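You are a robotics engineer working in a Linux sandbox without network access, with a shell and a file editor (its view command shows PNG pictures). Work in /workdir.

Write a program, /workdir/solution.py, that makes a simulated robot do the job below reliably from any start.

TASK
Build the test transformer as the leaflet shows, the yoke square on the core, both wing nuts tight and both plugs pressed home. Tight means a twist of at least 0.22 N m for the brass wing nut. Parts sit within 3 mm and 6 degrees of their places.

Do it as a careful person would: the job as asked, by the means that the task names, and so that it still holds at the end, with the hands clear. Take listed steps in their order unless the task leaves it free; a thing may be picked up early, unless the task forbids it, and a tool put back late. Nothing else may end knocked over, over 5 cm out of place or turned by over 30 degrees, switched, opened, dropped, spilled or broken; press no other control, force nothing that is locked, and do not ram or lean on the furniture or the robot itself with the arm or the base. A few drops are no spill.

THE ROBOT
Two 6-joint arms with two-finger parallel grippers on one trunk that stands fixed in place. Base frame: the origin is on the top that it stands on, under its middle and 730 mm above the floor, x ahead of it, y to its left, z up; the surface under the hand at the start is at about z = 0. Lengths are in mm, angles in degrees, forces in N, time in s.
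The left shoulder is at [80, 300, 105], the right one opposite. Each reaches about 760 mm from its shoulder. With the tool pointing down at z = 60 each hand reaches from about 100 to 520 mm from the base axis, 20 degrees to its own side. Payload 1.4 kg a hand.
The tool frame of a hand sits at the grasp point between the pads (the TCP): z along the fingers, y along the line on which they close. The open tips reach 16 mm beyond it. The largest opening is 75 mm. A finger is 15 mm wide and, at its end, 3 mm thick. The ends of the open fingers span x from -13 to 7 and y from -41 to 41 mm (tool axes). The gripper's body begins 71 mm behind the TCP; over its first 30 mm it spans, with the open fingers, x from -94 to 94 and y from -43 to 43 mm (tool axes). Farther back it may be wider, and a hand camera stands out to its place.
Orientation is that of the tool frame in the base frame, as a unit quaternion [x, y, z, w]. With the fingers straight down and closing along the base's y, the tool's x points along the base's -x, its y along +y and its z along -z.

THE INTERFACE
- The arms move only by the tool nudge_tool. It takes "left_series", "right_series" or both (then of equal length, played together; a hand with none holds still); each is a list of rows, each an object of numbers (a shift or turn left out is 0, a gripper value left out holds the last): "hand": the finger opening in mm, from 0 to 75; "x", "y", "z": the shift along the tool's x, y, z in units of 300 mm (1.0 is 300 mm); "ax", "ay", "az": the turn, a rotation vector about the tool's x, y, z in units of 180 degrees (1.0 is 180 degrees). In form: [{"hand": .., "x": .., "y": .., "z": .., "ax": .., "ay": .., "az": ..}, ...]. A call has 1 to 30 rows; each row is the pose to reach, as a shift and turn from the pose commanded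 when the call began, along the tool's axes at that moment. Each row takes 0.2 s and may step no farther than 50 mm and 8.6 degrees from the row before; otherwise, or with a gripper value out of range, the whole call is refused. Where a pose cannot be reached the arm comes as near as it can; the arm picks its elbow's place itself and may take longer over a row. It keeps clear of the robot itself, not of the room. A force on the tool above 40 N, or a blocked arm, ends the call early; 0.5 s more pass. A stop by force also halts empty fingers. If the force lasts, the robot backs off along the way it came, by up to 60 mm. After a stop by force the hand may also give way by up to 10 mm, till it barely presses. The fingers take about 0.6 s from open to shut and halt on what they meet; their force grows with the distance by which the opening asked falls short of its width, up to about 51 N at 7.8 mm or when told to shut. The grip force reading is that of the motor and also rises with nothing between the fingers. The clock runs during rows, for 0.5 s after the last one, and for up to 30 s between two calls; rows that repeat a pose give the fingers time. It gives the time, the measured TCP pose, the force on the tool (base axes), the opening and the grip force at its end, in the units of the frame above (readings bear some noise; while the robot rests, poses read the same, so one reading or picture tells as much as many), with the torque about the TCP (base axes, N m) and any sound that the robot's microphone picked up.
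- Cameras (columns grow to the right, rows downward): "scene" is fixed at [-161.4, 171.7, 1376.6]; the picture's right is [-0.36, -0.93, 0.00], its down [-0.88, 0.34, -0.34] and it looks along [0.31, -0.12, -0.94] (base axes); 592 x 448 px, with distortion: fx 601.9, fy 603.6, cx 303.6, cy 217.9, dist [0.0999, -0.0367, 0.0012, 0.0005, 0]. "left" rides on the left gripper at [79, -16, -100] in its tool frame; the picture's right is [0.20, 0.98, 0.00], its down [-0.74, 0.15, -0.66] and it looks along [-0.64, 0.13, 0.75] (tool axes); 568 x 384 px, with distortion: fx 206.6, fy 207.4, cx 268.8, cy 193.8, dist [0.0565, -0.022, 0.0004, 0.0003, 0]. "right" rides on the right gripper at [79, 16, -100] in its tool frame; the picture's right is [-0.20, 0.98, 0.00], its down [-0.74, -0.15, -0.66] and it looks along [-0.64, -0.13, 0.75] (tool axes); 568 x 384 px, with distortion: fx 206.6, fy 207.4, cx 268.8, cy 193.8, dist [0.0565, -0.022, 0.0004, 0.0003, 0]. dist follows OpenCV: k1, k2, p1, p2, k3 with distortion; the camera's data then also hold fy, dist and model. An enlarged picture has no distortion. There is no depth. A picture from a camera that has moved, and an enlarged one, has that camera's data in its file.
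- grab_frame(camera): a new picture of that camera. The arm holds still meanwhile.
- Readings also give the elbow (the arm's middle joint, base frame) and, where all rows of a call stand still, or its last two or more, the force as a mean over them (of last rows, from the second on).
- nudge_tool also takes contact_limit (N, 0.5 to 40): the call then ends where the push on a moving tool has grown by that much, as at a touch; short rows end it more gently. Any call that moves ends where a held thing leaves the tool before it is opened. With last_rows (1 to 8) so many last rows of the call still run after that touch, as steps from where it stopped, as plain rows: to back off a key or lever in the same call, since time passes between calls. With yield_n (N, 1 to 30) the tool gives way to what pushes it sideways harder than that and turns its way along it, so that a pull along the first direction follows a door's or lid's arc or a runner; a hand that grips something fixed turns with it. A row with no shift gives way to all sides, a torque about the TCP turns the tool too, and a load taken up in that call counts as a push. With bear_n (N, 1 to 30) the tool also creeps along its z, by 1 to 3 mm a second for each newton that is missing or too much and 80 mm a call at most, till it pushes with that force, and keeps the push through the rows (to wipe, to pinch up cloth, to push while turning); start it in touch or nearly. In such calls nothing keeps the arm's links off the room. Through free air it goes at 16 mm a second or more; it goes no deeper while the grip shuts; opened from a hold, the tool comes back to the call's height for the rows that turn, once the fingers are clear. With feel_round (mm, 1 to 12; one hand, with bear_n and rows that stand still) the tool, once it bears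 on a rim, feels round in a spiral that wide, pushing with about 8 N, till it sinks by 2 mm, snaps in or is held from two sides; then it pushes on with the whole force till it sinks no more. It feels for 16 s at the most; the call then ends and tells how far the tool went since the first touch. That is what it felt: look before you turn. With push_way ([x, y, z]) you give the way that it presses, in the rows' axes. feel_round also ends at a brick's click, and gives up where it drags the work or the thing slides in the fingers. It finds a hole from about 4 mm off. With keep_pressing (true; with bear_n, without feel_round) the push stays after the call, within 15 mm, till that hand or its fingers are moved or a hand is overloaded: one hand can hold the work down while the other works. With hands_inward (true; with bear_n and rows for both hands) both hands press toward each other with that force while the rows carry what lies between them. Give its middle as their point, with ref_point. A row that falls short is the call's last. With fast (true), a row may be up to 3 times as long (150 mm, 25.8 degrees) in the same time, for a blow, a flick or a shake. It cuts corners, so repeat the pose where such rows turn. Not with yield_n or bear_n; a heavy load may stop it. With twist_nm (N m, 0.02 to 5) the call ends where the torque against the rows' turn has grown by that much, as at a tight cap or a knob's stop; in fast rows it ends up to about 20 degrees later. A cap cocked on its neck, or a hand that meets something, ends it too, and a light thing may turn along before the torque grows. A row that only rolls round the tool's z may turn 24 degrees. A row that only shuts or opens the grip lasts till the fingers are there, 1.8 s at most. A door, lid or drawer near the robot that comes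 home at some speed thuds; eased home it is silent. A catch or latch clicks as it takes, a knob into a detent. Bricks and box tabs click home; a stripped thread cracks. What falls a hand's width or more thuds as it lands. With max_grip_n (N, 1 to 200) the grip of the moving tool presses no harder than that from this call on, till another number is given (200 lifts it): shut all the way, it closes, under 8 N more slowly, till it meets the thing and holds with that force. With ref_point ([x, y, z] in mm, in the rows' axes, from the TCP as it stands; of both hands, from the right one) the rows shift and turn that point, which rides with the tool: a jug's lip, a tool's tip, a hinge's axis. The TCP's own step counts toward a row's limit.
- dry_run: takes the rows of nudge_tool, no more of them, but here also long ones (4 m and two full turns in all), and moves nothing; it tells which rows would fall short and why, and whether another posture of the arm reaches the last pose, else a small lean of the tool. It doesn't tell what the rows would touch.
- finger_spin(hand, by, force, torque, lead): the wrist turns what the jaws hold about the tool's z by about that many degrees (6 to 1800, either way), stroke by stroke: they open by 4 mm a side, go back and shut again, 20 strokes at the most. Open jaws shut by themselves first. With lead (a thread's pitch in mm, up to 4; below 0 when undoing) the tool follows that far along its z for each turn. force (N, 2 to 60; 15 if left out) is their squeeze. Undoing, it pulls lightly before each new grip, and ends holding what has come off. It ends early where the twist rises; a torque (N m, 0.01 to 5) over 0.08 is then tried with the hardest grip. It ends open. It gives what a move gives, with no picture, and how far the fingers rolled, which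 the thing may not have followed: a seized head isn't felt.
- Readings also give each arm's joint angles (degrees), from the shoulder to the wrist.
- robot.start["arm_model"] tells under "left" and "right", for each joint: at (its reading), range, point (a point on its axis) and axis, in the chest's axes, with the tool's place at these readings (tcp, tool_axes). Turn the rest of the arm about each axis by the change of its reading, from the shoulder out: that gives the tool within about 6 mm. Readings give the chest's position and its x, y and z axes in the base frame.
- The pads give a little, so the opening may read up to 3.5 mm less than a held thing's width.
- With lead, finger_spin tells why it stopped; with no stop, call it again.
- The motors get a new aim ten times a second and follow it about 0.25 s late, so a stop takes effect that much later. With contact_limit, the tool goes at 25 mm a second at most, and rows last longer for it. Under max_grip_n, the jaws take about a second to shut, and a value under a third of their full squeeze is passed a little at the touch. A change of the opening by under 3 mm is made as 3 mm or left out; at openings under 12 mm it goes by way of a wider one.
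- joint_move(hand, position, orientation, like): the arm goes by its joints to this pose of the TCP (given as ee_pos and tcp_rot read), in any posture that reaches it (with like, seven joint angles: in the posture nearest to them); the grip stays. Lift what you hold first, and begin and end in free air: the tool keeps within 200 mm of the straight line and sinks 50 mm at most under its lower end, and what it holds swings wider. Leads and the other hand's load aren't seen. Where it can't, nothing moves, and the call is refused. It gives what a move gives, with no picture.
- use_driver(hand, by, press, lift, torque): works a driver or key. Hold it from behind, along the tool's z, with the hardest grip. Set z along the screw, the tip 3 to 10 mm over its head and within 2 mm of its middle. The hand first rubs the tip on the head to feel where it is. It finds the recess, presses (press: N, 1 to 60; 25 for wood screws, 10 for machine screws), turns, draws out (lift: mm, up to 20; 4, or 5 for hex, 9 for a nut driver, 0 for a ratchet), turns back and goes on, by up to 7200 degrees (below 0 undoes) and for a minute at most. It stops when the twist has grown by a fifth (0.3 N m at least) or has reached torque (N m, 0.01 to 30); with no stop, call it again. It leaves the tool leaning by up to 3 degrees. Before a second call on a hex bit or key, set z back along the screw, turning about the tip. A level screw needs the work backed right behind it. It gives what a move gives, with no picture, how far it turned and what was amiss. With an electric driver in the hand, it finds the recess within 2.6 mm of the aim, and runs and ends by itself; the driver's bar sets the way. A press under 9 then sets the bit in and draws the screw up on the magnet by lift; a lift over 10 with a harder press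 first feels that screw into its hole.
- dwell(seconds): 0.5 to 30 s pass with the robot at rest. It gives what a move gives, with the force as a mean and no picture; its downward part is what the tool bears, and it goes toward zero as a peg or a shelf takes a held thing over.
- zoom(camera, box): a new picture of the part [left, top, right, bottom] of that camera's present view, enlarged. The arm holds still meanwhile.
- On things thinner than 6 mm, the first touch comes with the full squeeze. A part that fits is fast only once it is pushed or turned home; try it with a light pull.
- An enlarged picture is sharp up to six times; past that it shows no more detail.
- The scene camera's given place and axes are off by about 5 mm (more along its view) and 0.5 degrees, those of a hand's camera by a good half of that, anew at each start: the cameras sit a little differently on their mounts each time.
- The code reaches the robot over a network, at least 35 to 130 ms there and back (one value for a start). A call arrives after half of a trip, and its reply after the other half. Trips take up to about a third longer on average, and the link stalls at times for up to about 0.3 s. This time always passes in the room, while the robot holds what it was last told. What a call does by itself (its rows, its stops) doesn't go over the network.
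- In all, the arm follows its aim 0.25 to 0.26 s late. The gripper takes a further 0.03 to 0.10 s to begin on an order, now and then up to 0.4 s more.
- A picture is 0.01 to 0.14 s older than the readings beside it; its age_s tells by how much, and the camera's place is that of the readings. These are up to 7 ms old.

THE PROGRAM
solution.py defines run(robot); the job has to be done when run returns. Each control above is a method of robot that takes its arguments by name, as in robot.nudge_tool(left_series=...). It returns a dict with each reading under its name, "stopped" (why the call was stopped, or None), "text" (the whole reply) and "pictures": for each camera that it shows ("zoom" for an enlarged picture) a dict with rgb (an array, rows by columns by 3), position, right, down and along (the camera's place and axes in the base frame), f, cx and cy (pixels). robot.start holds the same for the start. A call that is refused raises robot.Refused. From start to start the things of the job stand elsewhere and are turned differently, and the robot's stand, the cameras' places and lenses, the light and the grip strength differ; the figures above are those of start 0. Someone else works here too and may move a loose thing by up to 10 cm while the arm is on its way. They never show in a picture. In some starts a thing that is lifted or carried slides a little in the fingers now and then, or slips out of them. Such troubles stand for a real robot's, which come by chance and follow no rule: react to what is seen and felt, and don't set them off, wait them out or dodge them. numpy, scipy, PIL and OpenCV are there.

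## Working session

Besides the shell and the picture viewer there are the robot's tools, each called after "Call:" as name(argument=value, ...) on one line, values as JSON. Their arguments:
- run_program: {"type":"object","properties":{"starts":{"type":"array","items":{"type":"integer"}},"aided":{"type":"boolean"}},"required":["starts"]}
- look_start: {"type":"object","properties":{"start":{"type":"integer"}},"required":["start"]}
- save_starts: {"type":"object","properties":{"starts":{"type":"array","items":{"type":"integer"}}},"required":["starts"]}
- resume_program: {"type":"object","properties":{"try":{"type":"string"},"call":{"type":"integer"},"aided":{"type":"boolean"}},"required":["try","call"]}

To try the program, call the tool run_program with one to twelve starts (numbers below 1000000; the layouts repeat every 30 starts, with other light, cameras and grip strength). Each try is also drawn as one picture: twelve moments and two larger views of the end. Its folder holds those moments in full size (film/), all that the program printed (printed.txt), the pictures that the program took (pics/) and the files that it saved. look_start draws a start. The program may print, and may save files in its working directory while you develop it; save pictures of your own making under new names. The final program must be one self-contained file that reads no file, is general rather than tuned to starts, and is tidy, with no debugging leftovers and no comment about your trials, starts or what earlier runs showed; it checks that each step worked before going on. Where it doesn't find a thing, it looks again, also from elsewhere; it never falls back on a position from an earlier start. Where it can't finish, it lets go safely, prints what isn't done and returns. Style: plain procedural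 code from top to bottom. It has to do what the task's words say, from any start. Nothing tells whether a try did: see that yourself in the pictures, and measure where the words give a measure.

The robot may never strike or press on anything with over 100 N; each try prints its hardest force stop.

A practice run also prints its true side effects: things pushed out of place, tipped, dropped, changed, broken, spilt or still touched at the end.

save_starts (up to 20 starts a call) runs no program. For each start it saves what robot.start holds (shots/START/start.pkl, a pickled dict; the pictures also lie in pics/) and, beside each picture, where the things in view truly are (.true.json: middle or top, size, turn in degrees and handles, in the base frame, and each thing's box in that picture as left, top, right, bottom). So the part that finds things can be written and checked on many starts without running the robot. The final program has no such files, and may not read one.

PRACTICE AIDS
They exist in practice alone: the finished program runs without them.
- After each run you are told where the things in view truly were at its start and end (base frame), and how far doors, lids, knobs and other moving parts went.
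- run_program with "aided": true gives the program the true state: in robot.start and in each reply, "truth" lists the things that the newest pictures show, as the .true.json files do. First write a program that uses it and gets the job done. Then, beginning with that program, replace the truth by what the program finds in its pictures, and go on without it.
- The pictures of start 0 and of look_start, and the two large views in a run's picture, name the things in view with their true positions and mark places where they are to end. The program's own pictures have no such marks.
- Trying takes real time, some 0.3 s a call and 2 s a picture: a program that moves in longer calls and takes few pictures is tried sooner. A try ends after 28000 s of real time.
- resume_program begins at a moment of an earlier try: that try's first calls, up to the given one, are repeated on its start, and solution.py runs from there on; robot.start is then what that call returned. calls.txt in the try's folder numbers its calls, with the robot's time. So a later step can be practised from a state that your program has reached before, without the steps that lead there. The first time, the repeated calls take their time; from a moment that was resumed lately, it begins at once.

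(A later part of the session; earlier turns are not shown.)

```bash
cd /workdir; wc -l src/*; ls runs | tail -15; cat src/75_handle.py
```

```text
   107 src/00_head.py
   124 src/10_shapes.py
    28 src/15_parts.py
   134 src/20_fit.py
   174 src/25_paint.py
   141 src/30_arm.py
   161 src/40_room.py
   151 src/50_move.py
    87 src/60_look.py
   301 src/65_find.py
   214 src/70_grips.py
   417 src/75_handle.py
   201 src/80_nuts.py
   111 src/90_build.py
  2351 total
017_start82
017_start85
017_start88
018_start112
018_start49
018_start50
018_start53
018_start54
018_start56
018_start57
018_start59
018_start61
018_start65
018_start66
018_start76
# ---------------------------------------------------------------- taking and leaving parts

def tips_height(tool):
    return apply(tool, [(6, 0, 16), (-5, 0, 16)])[:, 2].min()


def room_to_open(side, name, tool, width):
    """How wide the fingers may open round a part without touching its neighbours."""
    things = things_around(name)[1:]
    for opening in range(min(width + ROOMY, 75), width + NARROW, -2):
        balls = hand_balls(side, opening)
        if min(gap(balls, shift(0, 0, rise) @ tool, things) for rise in (0, 12, 30)) > (opening - width) / 2 - 2:
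            return opening
    return width + NARROW


def above(side, tool, height):
    """The pose that much over this one, or as far over it as the arm reaches."""
    heights = [h for h in np.arange(height, 0, -4.0) if leeway(side, joints_for(side, shift(0, 0, h) @ tool)) > 0.5]
    return shift(0, 0, max(heights, default=0)) @ tool


def rise(side, height):
    return glide(side, above(side, tool_at(side), height), 14)


def arrive(side, goal, step, within):
    """Glides to a pose, and makes up for a miss of more than that. Tells whether nothing was in the way."""
    stopped = glide(side, goal, step)
    miss = (tool_at(side) - goal)[:3, 3]
    if not stopped and within < norm(miss) < 7:
        note("makes up for", miss)
        stopped = glide(side, shift(*-0.7 * miss) @ goal, step)
    return not stopped and norm((tool_at(side) - goal)[:3, 3]) < within + 3.5


def holding(side):
    """Whether the fingers are as far apart as the held part is wide."""
    arm = S[side]
    return bool(arm["holds"]) and -5 < arm["width"] - arm["held width"] < 3


def held_pose(side):
    return tool_at(side) @ S[side]["grip"]


def lift_off(side):
    """Raises the held part from the mat, or off the legs of the core."""
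    pose = held_pose(side)
    return rise(side, max(45, 130 - pose[2, 3]) if over_stand(pose) else 45)


def let_go(side, pose, height):
    """Takes the load off the arm, leaves the part at this pose, and raises the hand.

    A nut that was held by its hub may stay wedged on a finger. It then counts as held again.
    """
    arm = S[side]
    name, arm["holds"] = arm["holds"], None
    by_hub, tipping = arm["held width"] == HUB, abs(tool_at(side)[2, 1]) > 0.7
    play(side, [arm["joints"]])
    open_to(side, HUB + ROOMY if by_hub and tipping else room_to_open(side, name, tool_at(side), arm["held width"]), 2)
    S["parts"][name].update(pose=pose, last=pose)
    if tipping:
        glide(side, tool_at(side) @ shift(0, 0, -16), 5)
    if not rise(side, height) and by_hub and not open_to(side, 0) and arm["width"] > HUB - 5:
        note("WEDGED", arm["width"])
        arm["holds"], S["parts"][name]["pose"] = name, None


def blame(side, name, grip, penalty):
    """Makes a grip that has failed dearer from now on."""
    S["parts"][name]["bad grips"].append((side, grip, penalty))
    return False


def pick(side, name, grip, width):
    """Takes a part up with this grip, after a look from above and one from near. Tells whether it is held."""
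    arm, part = S[side], S["parts"][name]
    planned, opening = part["pose"], room_to_open(side, name, part["pose"] @ grip, width)
    top = apply(planned, part["shape"]["corners"])[:, 2].max() - tips_height(planned @ grip)
    part["last"] = planned
    park(other_side(side))
    if not travel(side, joints_for(side, shift(0, 0, min(60, top + 45)) @ planned @ grip), opening):
        return blame(side, name, grip, 20)
    for unsure, height in ((5.0, top + 5), (2.0, 0)):
        if see_part(side, name, unsure) or (not height and part["kind"] in SMALL):
            part["pose"] = nearest_alike(part["kind"], part["pose"], planned)
        else:
            part["pose"] = None
            part["refuted"].append(planned[:3, 3])
        if part["pose"] is None or max(apart(planned @ grip, part["pose"] @ grip)) > 14:
            print("   elsewhere", part["pose"] is None or apart(planned @ grip, part["pose"] @ grip))
            if not height:
                rise(side, 40)
            return False
        if not arrive(side, shift(0, 0, height) @ part["pose"] @ grip, 10 if height else 6, 4.0 if height else 1.5):
            rise(side, 40)
            return blame(side, name, grip, 20)
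    print("   at part", to_six(inv(part["pose"] @ grip) @ tool_at(side)), (tool_at(side) - part["pose"] @ grip)[2, 3].round(1))
    arm.update({"holds": name, "held width": width, "taken at": grip, "source": part["pose"]})
    note_grip(side, inv(tool_at(side)) @ part["pose"], 0.0)
    open_to(side, 0, 4)
    print("   closed", name, arm["width"], "of", width)
    if not holding(side):
        let_go(side, part["pose"], 50)
        if arm["holds"] or not see_part(side, name, 8.0):
            part["pose"] = None
        return blame(side, name, grip, 5)
    part["pose"] = None
    lift_off(side)
    return holding(side) and (see_held(side) or width == HUB) or blame(side, name, grip, 5)


def nearest_alike(kind, pose, other):
    """Of the poses in which a part looks the same as in this one, that which is nearest to the other."""
    alike = [pose @ turn("z", angle) for angle in range(0, 360, PERIODS.get(kind, 180))]
    return min(alike, key=lambda pose: apart(pose, other)[1])


def carry_to(side, pose):
    """Carries the held part to this pose in free air."""
    return travel(side, joints_for(side, pose @ inv(S[side]["grip"]))) and holding(side)


def bear_down(side, pose, forces):
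    """Lowers the held part to this pose, pressing with one force after the other. Gives how far it stays above."""
    arm = S[side]
    tool, point = pose @ inv(arm["grip"]), arm["grip"][:3, 3]
    path = line(side, tool_at(side), tool, 9)
    for force in forces:
        force += WEIGHTS.get(arm["holds"], 0)
        if play(side, path + [path[-1]], loads=[downward(0)] * len(path) + [downward(force)], point=point):
            break
        print("   borne", force, miss_of(held_pose(side), pose))
        if (held_pose(side) - pose)[2, 3] < 0.8:
            break
        path = path[-1:]
    return (held_pose(side) - pose)[2, 3]


def placing_costs(side, poses, entry):
    """What it costs to bring the held part to these poses as it now sits in the hand; infinite where it can't."""
    arm = S[side]
    tools, things = poses @ inv(arm["grip"]), things_around(arm["holds"])
    least = np.min([gaps(hand_balls(side, arm["held width"]), shift(0, 0, rise) @ tools, things, 6)
                    for rise in np.arange(0, entry + 1, 14)], axis=0)
    spare = np.min([leeway(side, joints_for(side, shift(0, 0, rise) @ tools)) for rise in (0, entry + 12)], axis=0)
    return np.where((least > -1.5) & (spare > 0.5), 6 - least + np.maximum(6 - spare, 0), np.inf)


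def put_down(side, pose):
    """Sets the held part on the mat. Tells whether it did."""
    if not carry_to(side, above(side, pose @ inv(S[side]["grip"]), 55) @ S[side]["grip"]):
        return False
    see_held(side)
    if not np.isfinite(placing_costs(side, pose[None], 10)[0]):
        return False
    bear_down(side, shift(0, 0, -3) @ pose, [1.0])
    if holding(side):
        let_go(side, level(pose, MAT) if pose[2, 2] > 0.7 and "nut" in S[side]["holds"] else pose, 60)
    return not S[side]["holds"]


def rough_stops(side, spot):
    """Poses in which the held part is down at the mat at this place, whichever way up that is."""
    points = moving_balls(side)[:, :3]
    tools = [pointing(heading, tilt) for heading in range(0, 360, 30) for tilt in (10, 30)]
    return [shift(*spot, MAT - apply(tool, points)[:, 2].min()) @ tool @ S[side]["grip"] for tool in tools]


def free_hand(side):
    """Empties a hand after a step has gone wrong: puts down what it holds, or notes where that fell."""
    arm = S[side]
    name = arm["holds"]
    for attempt in range(4):
        if holding(side):
            if over_stand(held_pose(side)) or held_pose(side)[2, 3] < 45:
                lift_off(side)
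            park(other_side(side))
            see_held(side, 3.0)
            spots = free_spots(name, arm["source"][:3, 3])
            neat = [arm["source"]] * (not over_stand(arm["source"])) + [stop for spot in spots for stop in stops_at(name, spot)]
            stops = np.reshape(neat + [stop for spot in spots for stop in rough_stops(side, spot)], (-1, 4, 4))
            costs = placing_costs(side, stops, 25) + np.linspace(0, 12, len(stops))
            costs[:len(neat)] += -20 if attempt < 2 else 20
            if np.isfinite(costs).any() and put_down(side, stops[costs.argmin()]):
                S["parts"][name]["pose"] = at_rest(KINDS[name], S["parts"][name]["pose"])
    if arm["holds"] and not holding(side):
        fell, arm["holds"] = held_pose(side), None
        note("FELL " + name, fell[:3, 3])
        S["parts"][name].update(pose=None, last=fell)
        open_to(side, arm["held width"] + NARROW)
        rise(side, 40)


def see_fallen(side, name, pose):
    """Looks for a part on the stand, straight under the pose at which it left the hand."""
    shape, fits = S["parts"][name]["shape"], []
    if "nut" in name and see_nut(side, name, shift(0, 0, 162 - pose[2, 3]) @ pose, 8.0) is not None:
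        return
    picture = frame_part(side, shape, shift(0, 0, -30) @ pose, 45)
    back, screens = inv(camera_of(picture)), screens_for(picture)
    depths, doubt = depth_map(picture, screens), planar_doubt(shape, pose, 4, 4, 5, 7, 7, 7)
    for height in np.arange(pose[2, 3], 25, -11.0):
        fits.append(match(shape, back @ shift(0, 0, height - pose[2, 3]) @ pose, picture, screens, doubt, 0.7, depths))
    fit = max(fits, key=lambda fit: fit["worth"] * min(1, fit["seen"] + 0.4), default=None)
    note("fallen " + name, fit)
    if fit and fit["worth"] > 0.62:
        S["parts"][name]["pose"] = camera_of(picture) @ fit["pose"]


def find(name):
    """Looks for a part round where it last was, and then all over the board. Tells whether it was found."""
    part = S["parts"][name]
    if (last := part["last"]) is not None:
        side, (x, y, _) = near_side(last), apply(inv(board_pose()), last[:3, 3])
        for eye in (side, other_side(side)) if over_stand(last) else ():
            if part["pose"] is None and park(other_side(eye)) and watch(eye, name, last):
                see_fallen(eye, name, last)
        for place in ((x, y), (x - 60, y + 40), (x + 60, y - 40)):
            if part["pose"] is None and park(other_side(side)):
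                pictures = survey(side, [np.clip(place, (-90, -400), (110, 400))])
                if not search(name, pictures, False) and over_stand(last):
                    search(name, pictures, False, floor=FOOT)
    for aside in (0, 45):
        if part["pose"] is None:
            look_round(False, aside)
    return part["pose"] is not None


def push(name):
    """Looks at an awkward part and pushes it into the open. Tells whether that gave anything to go on with."""
    part = S["parts"][name]
    side, before = near_side(part["pose"]), part["pose"]
    park(other_side(side))
    if go_and_see(side, before[:3, 3], (170, 210, 250)) and not see_part(side, name, 5.0):
        part["pose"] = before
    if norm((part["pose"] - before)[:3, 3]) > 10:
        return True
    tool, way = plan_push(side, name)
    if tool is None or not travel(side, joints_for(side, shift(0, 0, 50) @ tool), 0):
        return False
    note("PUSH " + name, way)
    if not glide(side, tool):
        glide(side, shift(*way) @ tool, 6)
        glide(side, shift(*way - 4 * unit(way)) @ tool)
    part.update(pose=None, last=shift(*way - 18 * unit(way)) @ before)
    rise(side, 60)
    open_to(side, 60)
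    return True


def make_room(name):
    """Helps a part that can't be gripped: pushes it, or else moves a loose neighbour. Tells whether it could."""
    if push(name):
        return True
    place = S["parts"][name]["pose"][:3, 3]
    near = sorted((norm(part["pose"][:3, 3] - place), other) for other, part in S["parts"].items()
                  if other != name and other in LOOSE and part["seat"] is None and part["pose"] is not None)
    for other in [other for distance, other in near if distance < 130]:
        start = S["parts"][other]["pose"]
        for spot in free_spots(other, start[:3, 3]):
            cost, side, grip, width, stop = min((choose_grip(side, other, start, stops_at(other, spot), 35) for side in SIDES),
                                                key=lambda move: move[0])
            if np.isfinite(cost):
                if pick(side, other, grip, width):
                    put_down(side, stop)
                free_hand(side)
                return True
        if push(other):
            return True
    return False


# ---------------------------------------------------------------- guiding a part onto its seat

def see_pair(eye, name, pose, doubt, base):
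    """Sees a part near this pose and the base that it goes on in one picture. Gives both poses, or None."""
    shape, below = S["parts"][name]["shape"], S["parts"][base]
    margin = 14 if S["parts"][name]["kind"] in SMALL else 30
    picture = frame_part(eye, shape, shift(0, 0, -margin / 2) @ pose, margin)
    camera, screens = camera_of(picture), screens_for(picture, [name, base])
    back = inv(camera)
    upper = match(shape, back @ pose, picture, screens + [(below["shape"], back @ below["pose"], -0.7)], doubt, 0.7)
    note("pair " + name, upper)
    if upper["met"] < 0.55 or upper["worth"] < 0.35:
        return None
    doubt = 2 * sight_doubt(eye, picture["joints"], below["pose"]) + (base != "stand") * spread(0.6, 0.6, 0.4, 0.4, 0.4, 1.5)
    lower = match(below["shape"], back @ below["pose"], picture, screens + [(shape, upper["pose"], 0.7)], doubt, 0.55)
    note("pair " + base, lower)
    if lower["met"] < 0.5 or lower["count"] < 18:
        return None
    return camera @ upper["pose"], camera @ lower["pose"]


def compare(side, eye, base, seat):
    """The pose of the held part's seat as the holding arm reckons it, or None if that doesn't show."""
    arm = S[side]
    doubt = grip_doubt(side, 1.0) + (eye != side) * spread(2, 2, 2, 0.7, 0.7, 0.7)
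    pair = see_pair(eye, arm["holds"], held_pose(side), doubt, base) if holding(side) else None
    if pair is None and holding(side) and see_held(side, 3.0):
        pair = see_pair(eye, arm["holds"], held_pose(side), doubt, base)
    if pair is None:
        return None
    note_grip(side, inv(tool_at(side)) @ pair[0])
    return held_pose(side) @ inv(pair[0]) @ pair[1] @ seat


def thread_on(side, eye, base, seat, entry):
    """Dabs with the held part till it has dipped below the entry, the height at which it could catch.

    Each miss is seen and made up for in the next dab. Gives the seat's pose once the part is in line.
    """
    arm, offset, random = S[side], np.zeros(6), np.random.default_rng(int(S["time"]))
    corners, first = S["parts"][arm["holds"]]["shape"]["corners"] * (0.5, 0.8, 0), arm["grip"]
    depth, plug = np.interp(entry, (0, 7, 20), (3, 8, 10)), "plug" in arm["holds"]
    dip = 2.7 if plug else 3.5

    def height_over(place):
        heights = (apply(held_pose(side), corners) - apply(place, corners))[:, 2]
        return heights.max() if entry else heights.min()

    for attempt in range(16):
        arm["grip"] = between(first, arm["grip"], 0.6) if plug else arm["grip"]
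        place = compare(side, eye, base, seat)
        if place is None:
            return None
        sight, height = unit((held_pose(side) - camera_at(eye))[:3, 3]), height_over(place)
        if attempt and abs(height - entry) < dip:  # it is known to rest at the entry, which tells how far off it is
            place = shift(*sight / sight[2] * (height - entry)) @ place
        elif attempt and height < entry and eye != side:  # so does its being in line
            along = (held_pose(side) - place)[:2, 3] @ sight[:2] / (sight[:2] @ sight[:2])
            place = shift(*sight * np.clip(along, -5, 5)) @ place
        miss = miss_of(held_pose(side), place)
        print("   dab", attempt, "miss", miss, "height %.1f" % height, "entry", entry)
        if attempt and not entry and abs(height) < dip and norm(miss[:2]) < 1.2:
            return place
        if attempt and entry and max(height, height_over(place)) < entry - dip and norm(miss[:2]) < 2.5:
            return place
        if plug and attempt > 3 and norm(miss[:2]) < 0.6:
            return place
        if attempt:
            offset = np.clip(offset - (0.6 if attempt < 4 else 0.4) * miss * (1, 1, 0, 1, 1, 1), -3, 3)
        stray = np.r_[random.normal(0, min(0.08 * attempt, 0.9) if entry else 0, 2), 0, 0, 0, 0]
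        tool = moved(place, offset + stray) @ inv(arm["grip"])
        lifted = shift(0, 0, max(entry + 5 - miss[2], 0)) @ tool_at(side)
        over, down = shift(0, 0, entry + 4) @ tool, shift(0, 0, entry - depth) @ tool
        path = line(side, tool_at(side), lifted, 9)[-1:] + line(side, lifted, over, 6) + line(side, over, down, 4)
        if play(side, path + path[-1:] * plug, loads=[downward(0)] * len(path) + [downward(1.5)], point=arm["grip"][:3, 3]):
            return None
    return None


def watch(eye, name, pose):
    """Brings a hand's camera to where it sees a part on the stand from the front and from its own side."""
    near = S["parts"][name]["kind"] in SMALL
    way = unit(np.array([5, -4 if eye == "left" else 4, -5]))
    return go_and_see(eye, pose[:3, 3], (190, 230, 270) if near else (270, 300, 240), way)


def set_on(side, base, seat, entry):
    """Brings the held part onto its seat and leaves it there. Tells whether it did."""
    name, goal = S[side]["holds"], S["parts"][base]["pose"] @ seat
    if not (carry_to(side, shift(0, 0, entry + 12) @ goal) and see_held(side)):
        return False
    snap("over " + name)
    eyes, S["snaps"] = [other_side(side), side] if name in LONG else [side, other_side(side)], 0
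    for eye in (eyes[0], eyes[0], eyes[1]):
        if not holding(side) or not np.isfinite(placing_costs(side, goal[None], entry)[0]):
            return False
        if eye != side and not watch(eye, name, shift(0, 0, entry / 2) @ goal):
            continue
        see_stand(eye, (0, 0.6 * (goal - stand_pose())[1, 3], 100), 125)
        place = thread_on(side, eye, base, seat, entry)
        if place is None:
            continue
        if push_in(side, eye, base, seat, place) if "plug" in name else not entry or bear_down(side, place, (1.5, 4, 8)) < 2:
            if holding(side):
                let_go(side, held_pose(side) if "plug" in name else goal, max(entry + 20, 40))
                return True
    return False


def seen_on(eye, name, base, seat):
    """The pose of a part in the frame of its base, as a hand's camera sees both from where it is; or None."""
    part = S["parts"][name]
    doubt = 2 * sight_doubt(eye, S[eye]["joints"], part["pose"]) + spread(1, 1, 2.5, 1, 1, 1.5)
    pair = see_pair(eye, name, part["pose"], doubt, base)
    if pair is None:
        return None
    seen = inv(pair[1]) @ pair[0]
    sight, height = (seen - inv(pair[1]) @ camera_at(eye))[:3, 3], (seen - seat)[2, 3]
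    if name in LONG and abs(height) < 3.5:  # it lies on what is under it, which tells how far off it is
        return shift(*-sight / sight[2] * height) @ seen
    return seen


def inspect(eye, name, base, seat):
    """Looks at a part on its base, if need be from elsewhere too. Gives its pose in the base's frame, or None."""
    part = S["parts"][name]
    seen = seen_on(eye, name, base, seat)
    for side in (eye, other_side(eye)):
        if seen is None and park(other_side(side)) and watch(side, name, part["pose"]):
            seen = seen_on(side, name, base, seat)
    part["pose"] = None if seen is None else S["parts"][base]["pose"] @ seen
    return seen


def sits(name, seen, seat):
    """Whether a part that was seen at this pose is on its seat."""
    miss = miss_of(nearest_alike(S["parts"][name]["kind"], seen, seat), seat)
    print("   sits?", name, miss)
    aside = {"yoke": 1.8, "bar": 5.0}.get(name, 4.0)  # but for the yoke, the legs or the studs hold it in line
    return norm(miss[:2]) < aside and abs(miss[2]) < 3.0 and norm(miss[3:]) < 4.0
```

```bash
cd /workdir; cat src/70_grips.py src/80_nuts.py src/90_build.py
```

```text
# ---------------------------------------------------------------- choosing a grip

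ALONG_X, ALONG_Y, ALONG_Z = turn("z", 90), EYE, turn("x", 90)
HUB = 11  # the height of a nut's hub
COIL_SITES = ([(shift(x, 0, z) @ ALONG_Y, 56, (x != 0) * 8 + (z < 9) * 8) for x in (0, -16, 16) for z in (48.75, 1.25)]
              + [(shift(x, y, 25) @ ALONG_Z, 50, 8) for x, y in ((0, 20), (0, -20), (18, 0), (0, 0))])
# Where the pads may meet a part: (a frame whose y is the line on which they close, the width there, a cost).
SITES = {"spacer": [(way @ shift(x, 0, 6), 48, abs(x) / 4) for way in (ALONG_X, ALONG_Y) for x in (0, -12, 12)],
         "red coil": COIL_SITES, "blue coil": COIL_SITES,
         "plate": [(shift(0, y, 4.5) @ ALONG_X, 48, abs(y) / 4) for y in (0, -20, 20)],
         "yoke": [(shift(0, 0, 17) @ ALONG_X, 26, 0)],
         "bar": [(shift(0, 0, 6) @ ALONG_X, 22, 0)],
         "nut": [(shift(0, 0, 14), 34, 0)],
         "lying nut": [(shift(x, 0, 5.5) @ ALONG_Z, HUB, 0) for x in (-4.6, 4.6)],
         "bridging plug": [(shift(0, 0, 15), 32, 0), (shift(0, 0, 17) @ ALONG_X, 13, 3)],
         "lamp plug": [(shift(0, 0, 10), 32, 0), (shift(0, 0, 11) @ ALONG_X, 13, 3)]}
# The points of a pad (x, z) that may come to lie on a site; the farther from its edges, the better.
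PAD = [(-2, 0), (-1, 4), (0, 7)] + [(x, z) for z in (9, 10, 11, 12, 13) for x in (-3, 0, 3)]
ROOMY, NARROW = 13, 6  # by how much the fingers open beyond a part's width


@lru_cache(maxsize=None)
def grips(kind):
    """All grips on a kind of part: the tool's poses in its frame, the widths and the costs."""
    rows = [(site @ turn("y", angle) @ turn("z", flip) @ shift(-x, 0, -z), width, cost + (z / 6.5) ** 2 + abs(x) / 6)
            for site, width, cost in SITES[kind] for angle in range(0, 360, 5) for flip in (0, 180)
            for x, z in ([(0.5, 13.3)] if kind == "lying nut" else PAD)]
    tools, widths, costs = (np.array(column) for column in zip(*rows))
    return tools, widths, costs + 15 * tools[:, 1, 2] ** 2 * (kind == "lying nut")  # aslant, a finger wedges between the wings


def lying_nut(name, pose):
    return S["parts"][name]["kind"] == "nut" and pose[2, 2] < 0.7


def strain(side, tools, rises):
    """What it costs an arm to have the tool at these poses and above them; infinite where it can't."""
    spare = np.min([leeway(side, joints_for(side, shift(0, 0, rise) @ tools)) for rise in rises], axis=0)
    tilt = np.degrees(np.arccos(np.clip(-tools[..., 2, 2], -1, 1)))
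    return np.where((spare > 2.5) & (tilt < 80), 0.5 * np.maximum(9 - spare, 0) + (tilt / 35) ** 2, np.inf)


def crowding(side, tools, openings, things, rises, slack=0.0):
    """What it costs to have the arm this near to things, here and on its way up; infinite where it touches.

    With slack, it may at a high cost use up so many mm of what its model has to spare.
    """
    links = np.min([link_gaps(side, np.nan_to_num(joints_for(side, shift(0, 0, rise) @ tools)), things)
                    for rise in {rises[0], rises[-1]}], axis=0)
    costs = np.where(links > 8 - 2 * slack, np.maximum(18 - links, 0) / 2 + 5 * np.maximum(8 - links, 0), np.inf)
    for opening in np.unique(openings):
        own, balls = openings == opening, hand_balls(side, min(opening, 75))
        least = np.min([gaps(balls, shift(0, 0, rise) @ tools[own], things[1:], 6) for rise in rises], axis=0)
        free = (least > 0.2 - slack) & (gaps(balls, tools[own], things[:1], 1) > -0.3)
        costs[own] += np.where(free, 5 * (1 - least / 6) ** 2 + 20 * np.maximum(0.2 - least, 0), np.inf)
    return costs


def above_mat(tools, widths):
    tips = np.array([(x, s, z) for x, z in ((6, 16), (-5, 16), (-75, -45), (97, -107)) for s in (-1, 1)], float)
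    heights = tools[..., 2, [0, 2]] @ tips[:, [0, 2]].T + tools[..., 2, 3:]
    return heights.min(-1) - np.abs(tools[..., 2, 1]) * (widths / 2 + 5) > MAT - 0.3


def cheapest(costs, more):
    """The index with the least cost once a further cost is added, which is only worked out where it matters."""
    order = np.argsort(costs)[:np.isfinite(costs).sum()]
    best, least = None, np.inf
    for first in range(0, min(len(order), 6000), 150):
        some = order[first:first + 150]
        if costs[some[0]] >= least:
            break
        totals = costs[some] + more(some)
        if totals.min() < least:
            best, least = some[totals.argmin()], totals.min()
    return best, least


def choose_grip(side, name, start, goals, entry, goal_costs=0.0):
    """The best grip for taking a part from a pose to one of the goals: (cost, side, tool in the part, width, goal)."""
    goals = shift(0, 0, 20) @ start[None] if goals is None else goals
    part = S["parts"][name]
    tools, widths, costs = grips("lying nut" if lying_nut(name, start) else part["kind"])
    itself = (part["shape"], inv(start))
    for bad_side, bad, penalty in part["bad grips"]:
        costs = costs + penalty * (bad_side == side) * ((tools[:, :3, :3] * bad[:3, :3]).sum((1, 2)) > 2.85)
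    costs = costs + np.where(above_mat(start @ tools, widths) | (not over_mat(start)), strain(side, start @ tools, (0, 60)), np.inf)
    tools, widths, costs = (column[np.isfinite(costs)] for column in (tools, widths, costs))
    ends = goals[:, None] @ tools
    costs = np.where(above_mat(ends, widths), costs + strain(side, ends, (0, entry + 25)), np.inf)
    overlook = ends[..., 2, :3] @ (S[side]["mount"][:3, 3] - (0, 0, 10))
    costs += np.where(overlook > 12, np.maximum(75 - overlook, 0) / 6 + 8 * (overlook < 45), np.inf)
    if part["kind"] in SMALL and entry < 10:  # from straight above, a part hides the stud or the sockets
        costs += 0.8 * np.maximum(overlook - 116, 0)
    costs += np.reshape(goal_costs, (-1, 1))
    things = things_around(name)

    def more(some):
        goal, grip = np.unravel_index(some, costs.shape)
        taking = crowding(side, start @ tools[grip], widths[grip] + NARROW, things, (0, 12, 30, 60))
        taking += np.minimum(crowding(side, start @ tools[grip], widths[grip] + 30, things, (60, 80, 105)), 20)
        taking += crowding(side, start @ tools[grip], widths[grip] + 14, things[:1] + [itself], (0, 12))
        if over_stand(start):
            taking += crowding(side, start @ tools[grip] @ shift(0, 0, 1), widths[grip], things, (0,), 1.0)
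        leaving = crowding(side, ends[goal, grip], widths[grip] + NARROW, things, np.arange(0, entry + 20, 14), 1.5)
        if lying_nut(name, start):
            leaving += crowding(side, ends[goal, grip] @ shift(0, 0, -16), widths[grip] + ROOMY, things, (0, 25))
        return taking + np.maximum(leaving, crowding(side, ends[goal, grip], widths[grip], things, (0,), 1.0))

    best, cost = cheapest(costs.ravel(), more)
    if best is None:
        return np.inf, side, None, None, None
    goal, grip = np.unravel_index(best, costs.shape)
    far_side = (start[1, 3] + goals[goal][1, 3] - 2 * stand_pose()[1, 3]) * (-1 if side == "left" else 1)
    return cost + 4 * (far_side > 0), side, tools[grip], widths[grip], goals[goal]


def free_spots(name, near):
    """Places on the mat with room to put a part down and take it anew: in turn handy for one arm and for both."""
    part, things = S["parts"][name], things_around(name)[1:]
    places = np.array([board_pose() @ shift(x, y, 25) for x in range(-115, 111, 25) for y in range(-385, 386, 35)])
    half = min(np.ptp(part["shape"]["corners"], axis=0).max() / 2, 45)
    room = gaps(np.zeros((1, 4)), places, things, 170) - half
    spans = np.array([norm(places[:, :2, 3] - SHOULDER[side][:2, 3]) for side in SIDES])
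    costs = np.maximum(70 - room, 0) + 0.08 * norm(places[:, :2, 3] - near[:2])
    spots, usable = [], (room > 15) & ((inv(board_pose()) @ places)[:, 0, 3] > half - 134)
    for strain_ in (0.2 * np.abs(spans.min(0) - 290), 0.4 * spans.max(0)) * 2:
        if usable.any():
            spots.append(places[np.where(usable, costs + strain_, np.inf).argmin(), :2, 3])
            usable &= norm(places[:, :2, 3] - spots[-1]) > 55
    return spots


def stops_at(name, spot):
    """The poses in which a part may be left at this place, clear of other things."""
    part = S["parts"][name]
    ways = [rest for rest, _ in rests(part["kind"]) if rest[2, 3] < MAT + 0.1 or part["kind"] not in ("plate", "bar")]
    stops = np.array([shift(*spot) @ turn("z", angle) @ shift(*-apply(rest, part["shape"]["corners"].mean(0))[:2]) @ rest
                      for rest in (ways[:1] if "plug" in name else ways) for angle in range(0, 360, 30)])
    return stops[gaps(held_balls(part["shape"], EYE), stops, things_around(name)[1:]) > 8]


def stages_at(name, spot, goals, entry):
    """The poses in which a part may be left here on its way to the goals, and what going on from them costs.

    A lying nut is left on the rim of its hub, from where it tips upright.
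    """
    part = S["parts"][name]
    if lying_nut(name, part["pose"]):
        stops = [shift(*spot, 2) @ turn("z", angle) @ resting(part["shape"], turn("y", lean))
                 for angle in ROUND for lean in (30, -30)]
        return np.array(stops), np.zeros(len(stops))
    stops = stops_at(name, spot)
    onward = np.array([min(choose_grip(side, name, stop, goals, entry)[0] for side in SIDES) for stop in stops])
    good = stops[np.isfinite(onward)]
    nearness = [min((apart(stop, other)[1] for other in good), default=np.inf) for stop in stops]
    return stops, np.minimum(onward, 60 + np.array(nearness) / 3)


def plan(name, goals, entry):
    """The next move that brings a part toward one of its goals, or None, and whether it ends there.

    Where no grip suits both ends, the part is first put down elsewhere, turned or stood up.
    """
    start = S["parts"][name]["pose"]
    direct = min((choose_grip(side, name, start, goals, entry) for side in SIDES), key=lambda move: move[0])
    best, least = (direct[1:], True), direct[0]
    takers = [side for side in SIDES if least > 22 and np.isfinite(choose_grip(side, name, start, None, 0)[0])]
    for rank, spot in enumerate(free_spots(name, start[:3, 3]) if takers else []):
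        if least < 25 + 10 * rank:
            break
        stops, onward = stages_at(name, spot, goals, entry)
        for side in takers if np.isfinite(onward).any() else []:
            move = choose_grip(side, name, start, stops, 35, onward)
            if move[0] < least:
                best, least = (move[1:], False), move[0]
    return best if np.isfinite(least) else (None, False)


def plan_push(side, name):
    """A push with shut fingers that gives a cramped part more room: the tool's pose at its start, and its shift."""
    part = S["parts"][name]
    things, points = things_around(name), held_balls(part["shape"], EYE)
    middle = apply(part["pose"], part["shape"]["corners"].mean(0))
    outline = apply(part["pose"], points[:, :3]) - middle
    height = max(middle[2] + outline[:, 2].min(), MAT) + 5
    funnel = np.array([(0, 0, z, radius) for z, radius in ((30, 0), (60, 25), (100, 60))], float)
    slants = [(tilt, 0) for tilt in (-15, 0, 12, 24, 36)] + [(10, lean) for lean in (-35, -20, 20, 35)]
    turns = np.array([pointing(heading, *slant) for heading in range(0, 360, 15) for slant in slants])
    pushes = []
    for angle in range(0, 360, 15):
        way = turn("z", angle)[:3, 0]
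        behind = -(outline @ way)[np.abs(outline @ turn("z", angle)[:3, 1]) < 12].min()
        for length in (30, 50, 70):
            passed = gaps(points, np.array([shift(*way * d) @ part["pose"] for d in np.linspace(0, length, 8)]), things[1:])
            end = middle + way * length
            room = min(passed[-1], 20) + 0.4 * gaps(funnel, shift(*end[:2])[None], things[1:], 40)[0] - 0.05 * length
            inside = np.minimum(end[:2] - board_area()[0], board_area()[1] - (60, 0) - end[:2]).min()
            if passed.min() > min(passed[0], 3) - 1.5:
                pushes.append((room + 0.4 * min(inside - 45, 0), way, behind, length))
    for _, way, behind, length in sorted(pushes, key=lambda push: -push[0])[:25]:
        tools = np.vstack([shift(*(middle - way * (behind + d))[:2], height) @ turns @ shift(0, 0, -14) for d in (8, 15)])
        costs = strain(side, tools, (0, 50))
        tools, costs, shut = tools[np.isfinite(costs)], costs[np.isfinite(costs)], np.zeros(np.isfinite(costs).sum(), int)
        costs += crowding(side, tools, shut, things + [(part["shape"], inv(part["pose"]))], (0, 15, 30, 50))
        for along in np.linspace(0, length + 18, 4)[1:]:
            tools, shut, costs = (column[np.isfinite(costs)] for column in (tools, shut, costs))
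            later = shift(*way * along) @ tools
            costs += strain(side, later, (0,)) + crowding(side, later, shut, things, (0,))
        if np.isfinite(costs).any():
            return tools[costs.argmin()], way * (length + 18)
    return None, None


# ---------------------------------------------------------------- the wing nuts

NUT_CLEAR, NUT_GRIP = 52, 30.5  # the openings for passing round the wings and for a light grip on them
TIGHT, FIRM = 0.36, 0.43  # the readings of the twist that count and that are aimed at; they hold up to 0.1 N m of friction


def see_nut(side, name, near, unsure=4.0):
    """Looks for a nut on the stud near this pose. Notes its height and how its wings stand, and gives its pose."""
    part, (_, y, z) = S["parts"][name], apply(inv(stand_pose()), near[:3, 3])
    shape, y = part["shape"], 90 * np.sign(y)
    picture = enlarge(side, around(apply(inv(camera_at(side)) @ stand_pose(), (0, y, z)), 38))
    back, screens = inv(camera_of(picture)), screens_for(picture, [name])
    depths, grid = depth_map(picture, screens), np.mgrid[-1:2, -1:2, -3:4].reshape(3, -1).T * (1.5, 1.5, unsure / 2)
    found = []
    for angle in HALF:
        poses = back @ scatter(stand_pose() @ shift(0, y, z) @ turn("z", angle), np.c_[grid, 0 * grid])
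        like = likeness(shape, poses, picture, depths)[0]
        found.append((like.max(), poses[like.argmax()]))
    found.sort(key=lambda guess: -guess[0])
    fit = max((match(shape, pose, picture, screens, spread(1, 1, 1.5, 2, 2, 7), 0.75, depths) for _, pose in found[:3]),
              key=lambda fit: fit["worth"])
    note("nut on stud", fit)
    seen = inv(back @ stand_pose()) @ fit["pose"]
    print("   nut at", seen[:3, 3], "axis", seen[:3, 2], "yaw %.0f" % bearing(seen[:2, 0]))
    part["pose"] = stand_pose() @ shift(0, y, seen[2, 3]) @ turn("z", bearing(seen[:2, 0])) if fit["worth"] > 0.5 else None
    return None if part["pose"] is None else stand_pose() @ seen


def wing_grip(side, nut, roll, spare=1.5):
    """The most upright tool pose at this roll that has the wings' tips of a nut between the pads."""
    outward = bearing(nut[:3, 3] - SHOULDER[side][:3, 3])
    tilts = np.array([turn("z", outward) @ turn("y", -tilt) @ turn("z", roll) @ DOWN for tilt in range(41)])
    tools = shift(*nut[:3, 3] + (0, 0, 13.5)) @ tilts @ shift(1, 0, -10)
    return tools[np.argmax(joints_for(side, shift(0, 0, 4) @ tools)[:, 3] < limits(side)[1][3] - spare)]


def wing_roll(side, nut, low):
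    """The roll, from low to half a turn above it, at which the fingers close along the wings."""
    return low + (bearing(nut[:2, 0]) - bearing(nut[:3, 3] - SHOULDER[side][:3, 3]) - low) % 180


def roll_of(side, nut):
    """The roll at which the hand now is round a nut."""
    return wrap(bearing(-tool_at(side)[:2, 0]) - bearing(nut[:3, 3] - SHOULDER[side][:3, 3]))


def rolling(side, nut, first, last):
    """Joint angles that roll the hand round a nut."""
    rolls = np.linspace(first, last, int(abs(last - first) / 20) + 2)
    return [joints_for(side, wing_grip(side, nut, roll)) for roll in rolls]


def stroke(side, nut, roll):
    """Turns a nut by up to half a turn in a light grip, which slips once it bears, and rolls back.

    Gives the roll at which its wings should then stand, or None if the grip is known to have slipped.
    """
    last = max(roll - 184, -94)
    turning, back = rolling(side, nut, roll, last), rolling(side, nut, last, last + 184)
    path = [turning[0]] * 3 + turning + [turning[-1]] * 2 + back + [back[-1]]
    gripping = len(turning) + 3
    openings = [NUT_CLEAR] + [NUT_GRIP] * gripping + [NUT_CLEAR] * (len(path) - gripping - 1)
    loads = [np.array([0, 0, -1.0, 0, 0, -0.05]) * (3 <= k < gripping) for k in range(len(path))]
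    if play(side, path, openings, loads, fast=True):
        open_to(side, NUT_CLEAR)
        return None
    return last + 180


def tighten(side, nut, roll):
    """Twists a nut on by up to 50 degrees in the hardest grip. Gives the twist that it withstood, in N m."""
    arm = S[side]
    play(side, [joints_for(side, wing_grip(side, nut, roll, 5.0))] * 6, [NUT_CLEAR] * 3 + [0] * 3)
    first, force, angle, twists, most = tool_at(side), arm["force"], 0.0, [0.0], 0.0
    axis = shift(*apply(first, (-1, 0, 10)))
    while angle < 50 and most < FIRM and twists[-1] > most - 0.15:
        angle += 8 if twists[-1] < 0.22 else 3.5
        if not 30 < arm["width"] < 38 or play(side, [joints_for(side, axis @ turn("z", -angle) @ inv(axis) @ first)] * 3):
            break
        if norm((arm["force"] - force)[:2]) > 12:  # the hand shoves the stand
            note("SHOVES", arm["force"], force)
            break
        twists.append(arm["twist"])
        most = max(most, np.mean(twists[-2:]))
        note("twist", angle, "turned %.2f" % miss_of(tool_at(side), first)[5], arm["twist"], arm["width"], arm["force"], "leeway %.1f" % leeway(side, arm["joints"]))
    play(side, [arm["joints"]] * 3, [arm["opening"], NUT_CLEAR, NUT_CLEAR])
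    return most


def screw_down(name):
    """Runs a nut down its stud and tightens it. Tells whether it is tight."""
    part = S["parts"][name]
    side, nut, due, twist, bears = near_side(part["pose"]), part["pose"], None, 0.0, False
    park(other_side(side))
    if not travel(side, joints_for(side, wing_grip(side, shift(0, 0, 26) @ nut, wing_roll(side, nut, -70))), NUT_CLEAR):
        return False
    for count in range(32):
        before, nut = nut, see_nut(side, name, nut)
        if nut is None:
            rise(side, 20)
            nut = see_nut(side, name, before, 8.0)
        if nut is None:
            break
        roll, here = wing_roll(side, nut, -70), roll_of(side, nut)
        if tips_height(tool_at(side)) > nut[2, 3] + 16:
            play(side, rolling(side, shift(0, 0, 24) @ nut, here, roll), NUT_CLEAR, fast=True)
            glide(side, wing_grip(side, nut, roll))
        elif abs(here - roll) > 12:
            play(side, rolling(side, nut, here, roll), NUT_CLEAR, fast=True)
        overdue = count % 8 == 7 and nut[2, 3] < 154.5
        if bears or overdue or (due is not None and abs(wrap(roll - due, 180)) > 25):
            snap("tighten " + name)
            twist, due = tighten(side, nut, roll), None
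            bears = twist > 0.16
            if twist > TIGHT:
                break
        else:
            due = stroke(side, nut, roll)
            bears = due is None
    rise(side, 30)
    nut = None if nut is None else see_nut(side, name, nut)
    return nut is not None and nut[2, 3] < 156.5 and twist > TIGHT


# ---------------------------------------------------------------- the plugs

HOME = shift(-36.1, 0, 50)  # a plug that is pressed home, in its coil's frame
SHOULDERS = {"bridging plug": 26, "lamp plug": 18}  # the heights at which the fingertips press
STRADDLE = 17  # the opening that has a fingertip on each side of the lamp


def lean_on(side, tool, point, before, force):
    """Lets a point of the tool, which stays over this pose, press down with a force that was another before."""
    joints = joints_for(side, shift(0, 0, (tool_at(side) - tool)[2, 3]) @ tool)
    return play(side, [joints] * 3, loads=[downward((before + force) / 2), downward(force), downward(force)], point=point)


def push_in(side, eye, base, seat, place):
    """Pushes the held plug into its sockets far enough to stand there. Tells whether it does."""
    arm, before, height = S[side], 2.0, np.inf
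    tool, point = place @ inv(arm["grip"]), arm["grip"][:3, 3]
    for force in (4, 8, 12, 17, 22):
        stopped, before = lean_on(side, tool, point, before, force), force
        place = None if stopped else compare(side, eye, base, seat)
        if place is None:
            break
        height = (held_pose(side) - place)[2, 3]
        print("   pushed in", force, miss_of(held_pose(side), place), arm["force"], "read", (tool_at(side) - tool)[2, 3].round(1))
        if height < (0 if force < 12 else 2):
            break
    if not stopped:
        lean_on(side, tool, point, before, 0)
    return height < 4


def pressing_tool(side, name):
    """The pose at which both fingertips rest on top of a plug, with the hand as clear of the rest as may be."""
    plug = S["parts"][name]["pose"]
    top = apply(plug, (0, 0, SHOULDERS[name]))
    heading = wrap(bearing(plug[:2, 0]), 180)
    tools = np.array([shift(*top) @ pointing(heading, tilt) @ shift(-5, 0, -15) for tilt in range(6, 46, 3)])
    things = things_around(name)
    costs = strain(side, tools, (-8, 25)) + np.arange(len(tools)) * 0.3
    costs += 8 - np.min([gaps(hand_balls(side, STRADDLE), shift(0, 0, rise) @ tools, things, 8) for rise in (-6, 0, 15)], axis=0)
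    return tools[costs.argmin()]


def press_home(eye, name, coil):
    """Presses a plug with the fingertips, harder each time, till it is heard and seen to be home. Tells whether it is."""
    part = S["parts"][name]
    side = near_side(S["parts"][coil]["pose"])
    seen, before = inspect(eye, name, coil, HOME), np.inf
    for force in (24, 33, 42, 55):
        if seen is None or norm((seen - HOME)[:2, 3]) > 4 or (seen - HOME)[2, 3] > 12.5 or seen[2, 2] < 0.99:
            return False
        print("   plug stands", miss_of(nearest_alike(name, seen, HOME), HOME))
        park(other_side(side))
        if not travel(side, joints_for(side, shift(0, 0, 22) @ pressing_tool(side, name)), STRADDLE):
            return False
        see_part(side, name, 2.0)
        snap("press " + name)
        tool, last, snaps = pressing_tool(side, name), 0.0, S["snaps"]
        glide(side, tool, 8)
        for step in np.linspace(0, force, int(force / 6) + 2)[1:]:
            stopped, last = lean_on(side, tool, (5, 0, 15), last, step), step
            print("   press %.0f" % step, miss_of(tool_at(side), tool), S[side]["force"])
            if stopped or S["snaps"] > snaps:
                break
        if not stopped:
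            lean_on(side, tool, (5, 0, 15), last, 0)
        rise(side, 24)
        seen = inspect(side, name, coil, HOME)
        if seen is not None:
            proud = (seen - HOME)[2, 3]
            print("   proud", proud)
            if (proud < 2.0 if S["snaps"] else proud < 0.8 and before - proud < 0.4):
                return True
            before = proud
    return seen is not None and before < (3.0 if S["snaps"] else 1.5)


# ---------------------------------------------------------------- the job

# The leaflet's steps: the part, its base, where the hand leaves it there, and the height above that at which it enters.
STEPS = [("left spacer", "stand", shift(0, 42, 54), 66), ("right spacer", "stand", shift(0, -42, 54), 66),
         ("red coil", "stand", shift(0, 42, 62), 58), ("blue coil", "stand", shift(0, -42, 62), 58),
         ("plate", "stand", shift(0, 0, 112), 8), ("yoke", "stand", shift(0, 0, 120), 0), ("bar", "stand", shift(0, 0, 146), 22),
         ("left nut", "stand", shift(0, 90, 160.5), 7.5), ("right nut", "stand", shift(0, -90, 160.5), 7.5),
         ("bridging plug", "red coil", shift(0, 0, 7) @ HOME, 8), ("lamp plug", "blue coil", shift(0, 0, 7) @ HOME, 8)]


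def swap_twins(name, only_if_nearer):
    """Lets the left and the right one of a pair of loose parts change names. Tells whether they did."""
    if not name.startswith("left"):
        return False
    one, other = S["parts"][name], S["parts"][name.replace("left", "right")]
    if other["pose"] is None or (only_if_nearer and one["pose"] is not None and one["pose"][1, 3] > other["pose"][1, 3]):
        return False
    S["parts"][name], S["parts"][name.replace("left", "right")] = other, one
    return True


def secure(eye, name, base, seat):
    """Finishes a part that was left on its seat and checks it. Tells whether it is as the leaflet wants it."""
    part = S["parts"][name]
    if part["kind"] == "nut":
        done = screw_down(name)
        seat = inv(stand_pose()) @ part["pose"] if done else None
    elif "plug" in name:
        done, seat = press_home(eye, name, base), HOME
    else:
        seen = inspect(eye, name, base, seat)
        done = seen is not None and sits(name, seen, seat)
    part["seat"] = S["parts"][base]["seat"] @ seat if done else None
    if done:
        part["pose"] = stand_pose() @ part["seat"]
    return done


def fit_part(name, base, seat, entry):
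    """Does one step of the leaflet, and makes up for what goes wrong in it. Tells whether it is done."""
    swap_twins(name, True)
    side, swapped, misses = "right", False, 0
    for _ in range(24):
        part = S["parts"][name]
        if any(S[side]["holds"] for side in SIDES) or (part["pose"] is None and not find(name)):
            return False
        snap("plan " + name)
        step = 30 if part["kind"] == "nut" else PERIODS.get(part["kind"], 180)
        goals = np.array([S["parts"][base]["pose"] @ seat @ turn("z", angle) for angle in range(0, 360, step)])
        off = (part["pose"] - goals[0])[:3, 3]
        if part["kind"] in SMALL and norm(off[:2]) < 2.5 and off[2] < entry - 2 or sits(name, part["pose"], goals[0]):
            if secure(side, name, base, seat):
                return True
            if part["pose"] is None or part["kind"] in SMALL and norm((part["pose"] - goals[0])[:2, 3]) < 2.5:
                continue
        if part["kind"] in SMALL and misses > 3 and push(name):
            misses = 0
            continue
        move, final = plan(name, goals, entry)
        if move is None:
            if not swapped and swap_twins(name, False):
                swapped = True
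            elif not make_room(name):
                return False
            continue
        side, grip, width, goal = move
        note("PLAN " + name, side, final, "tilt %.0f > %.0f" % (np.degrees(np.arccos(-(part["pose"] @ grip)[2, 2])), np.degrees(np.arccos(-(goal @ grip)[2, 2]))), "width", width, "to", goal[:3, 3])
        turned_seat = inv(S["parts"][base]["pose"]) @ goal
        misses = 0 if pick(side, name, grip, width) else misses + 1
        if misses:
            note("WENT WRONG pick " + name)
            free_hand(side)
        elif not (set_on(side, base, turned_seat, entry) if final else put_down(side, goal)):
            note("WENT WRONG place " + name)
            blame(side, name, grip, 20 if holding(side) else 5)
            free_hand(side)
            if final:
                follow_stand(side)
        elif final and secure(other_side(side) if name in LONG else side, name, base, seat):
            return True
    return False


def build():
    """Builds the transformer step by step, as far as that works."""
    if not find_stand():
        return
    S["headroom"] = 95
    look_round()
    for name, *place in STEPS:
        if not fit_part(name, *place):
            return
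        note("DONE " + name)
        S["done"].append(name)
        if name == "bar":
            del S["parts"]["bar"]
            S["parts"]["stand"].update(kind="stand with bar", shape=SHAPES["stand with bar"])


def run(robot):
    begin(robot)
    try:
        build()
    except robot.Refused as refusal:
        print("The robot refused a call:", refusal)
    for side in SIDES:
        with suppress(robot.Refused):
            free_hand(side)
            park(side)
    undone = [name for name, *_ in STEPS if name not in S["done"]]
    print("Not done: " + ", ".join(undone) if undone else "The transformer is built.")
```

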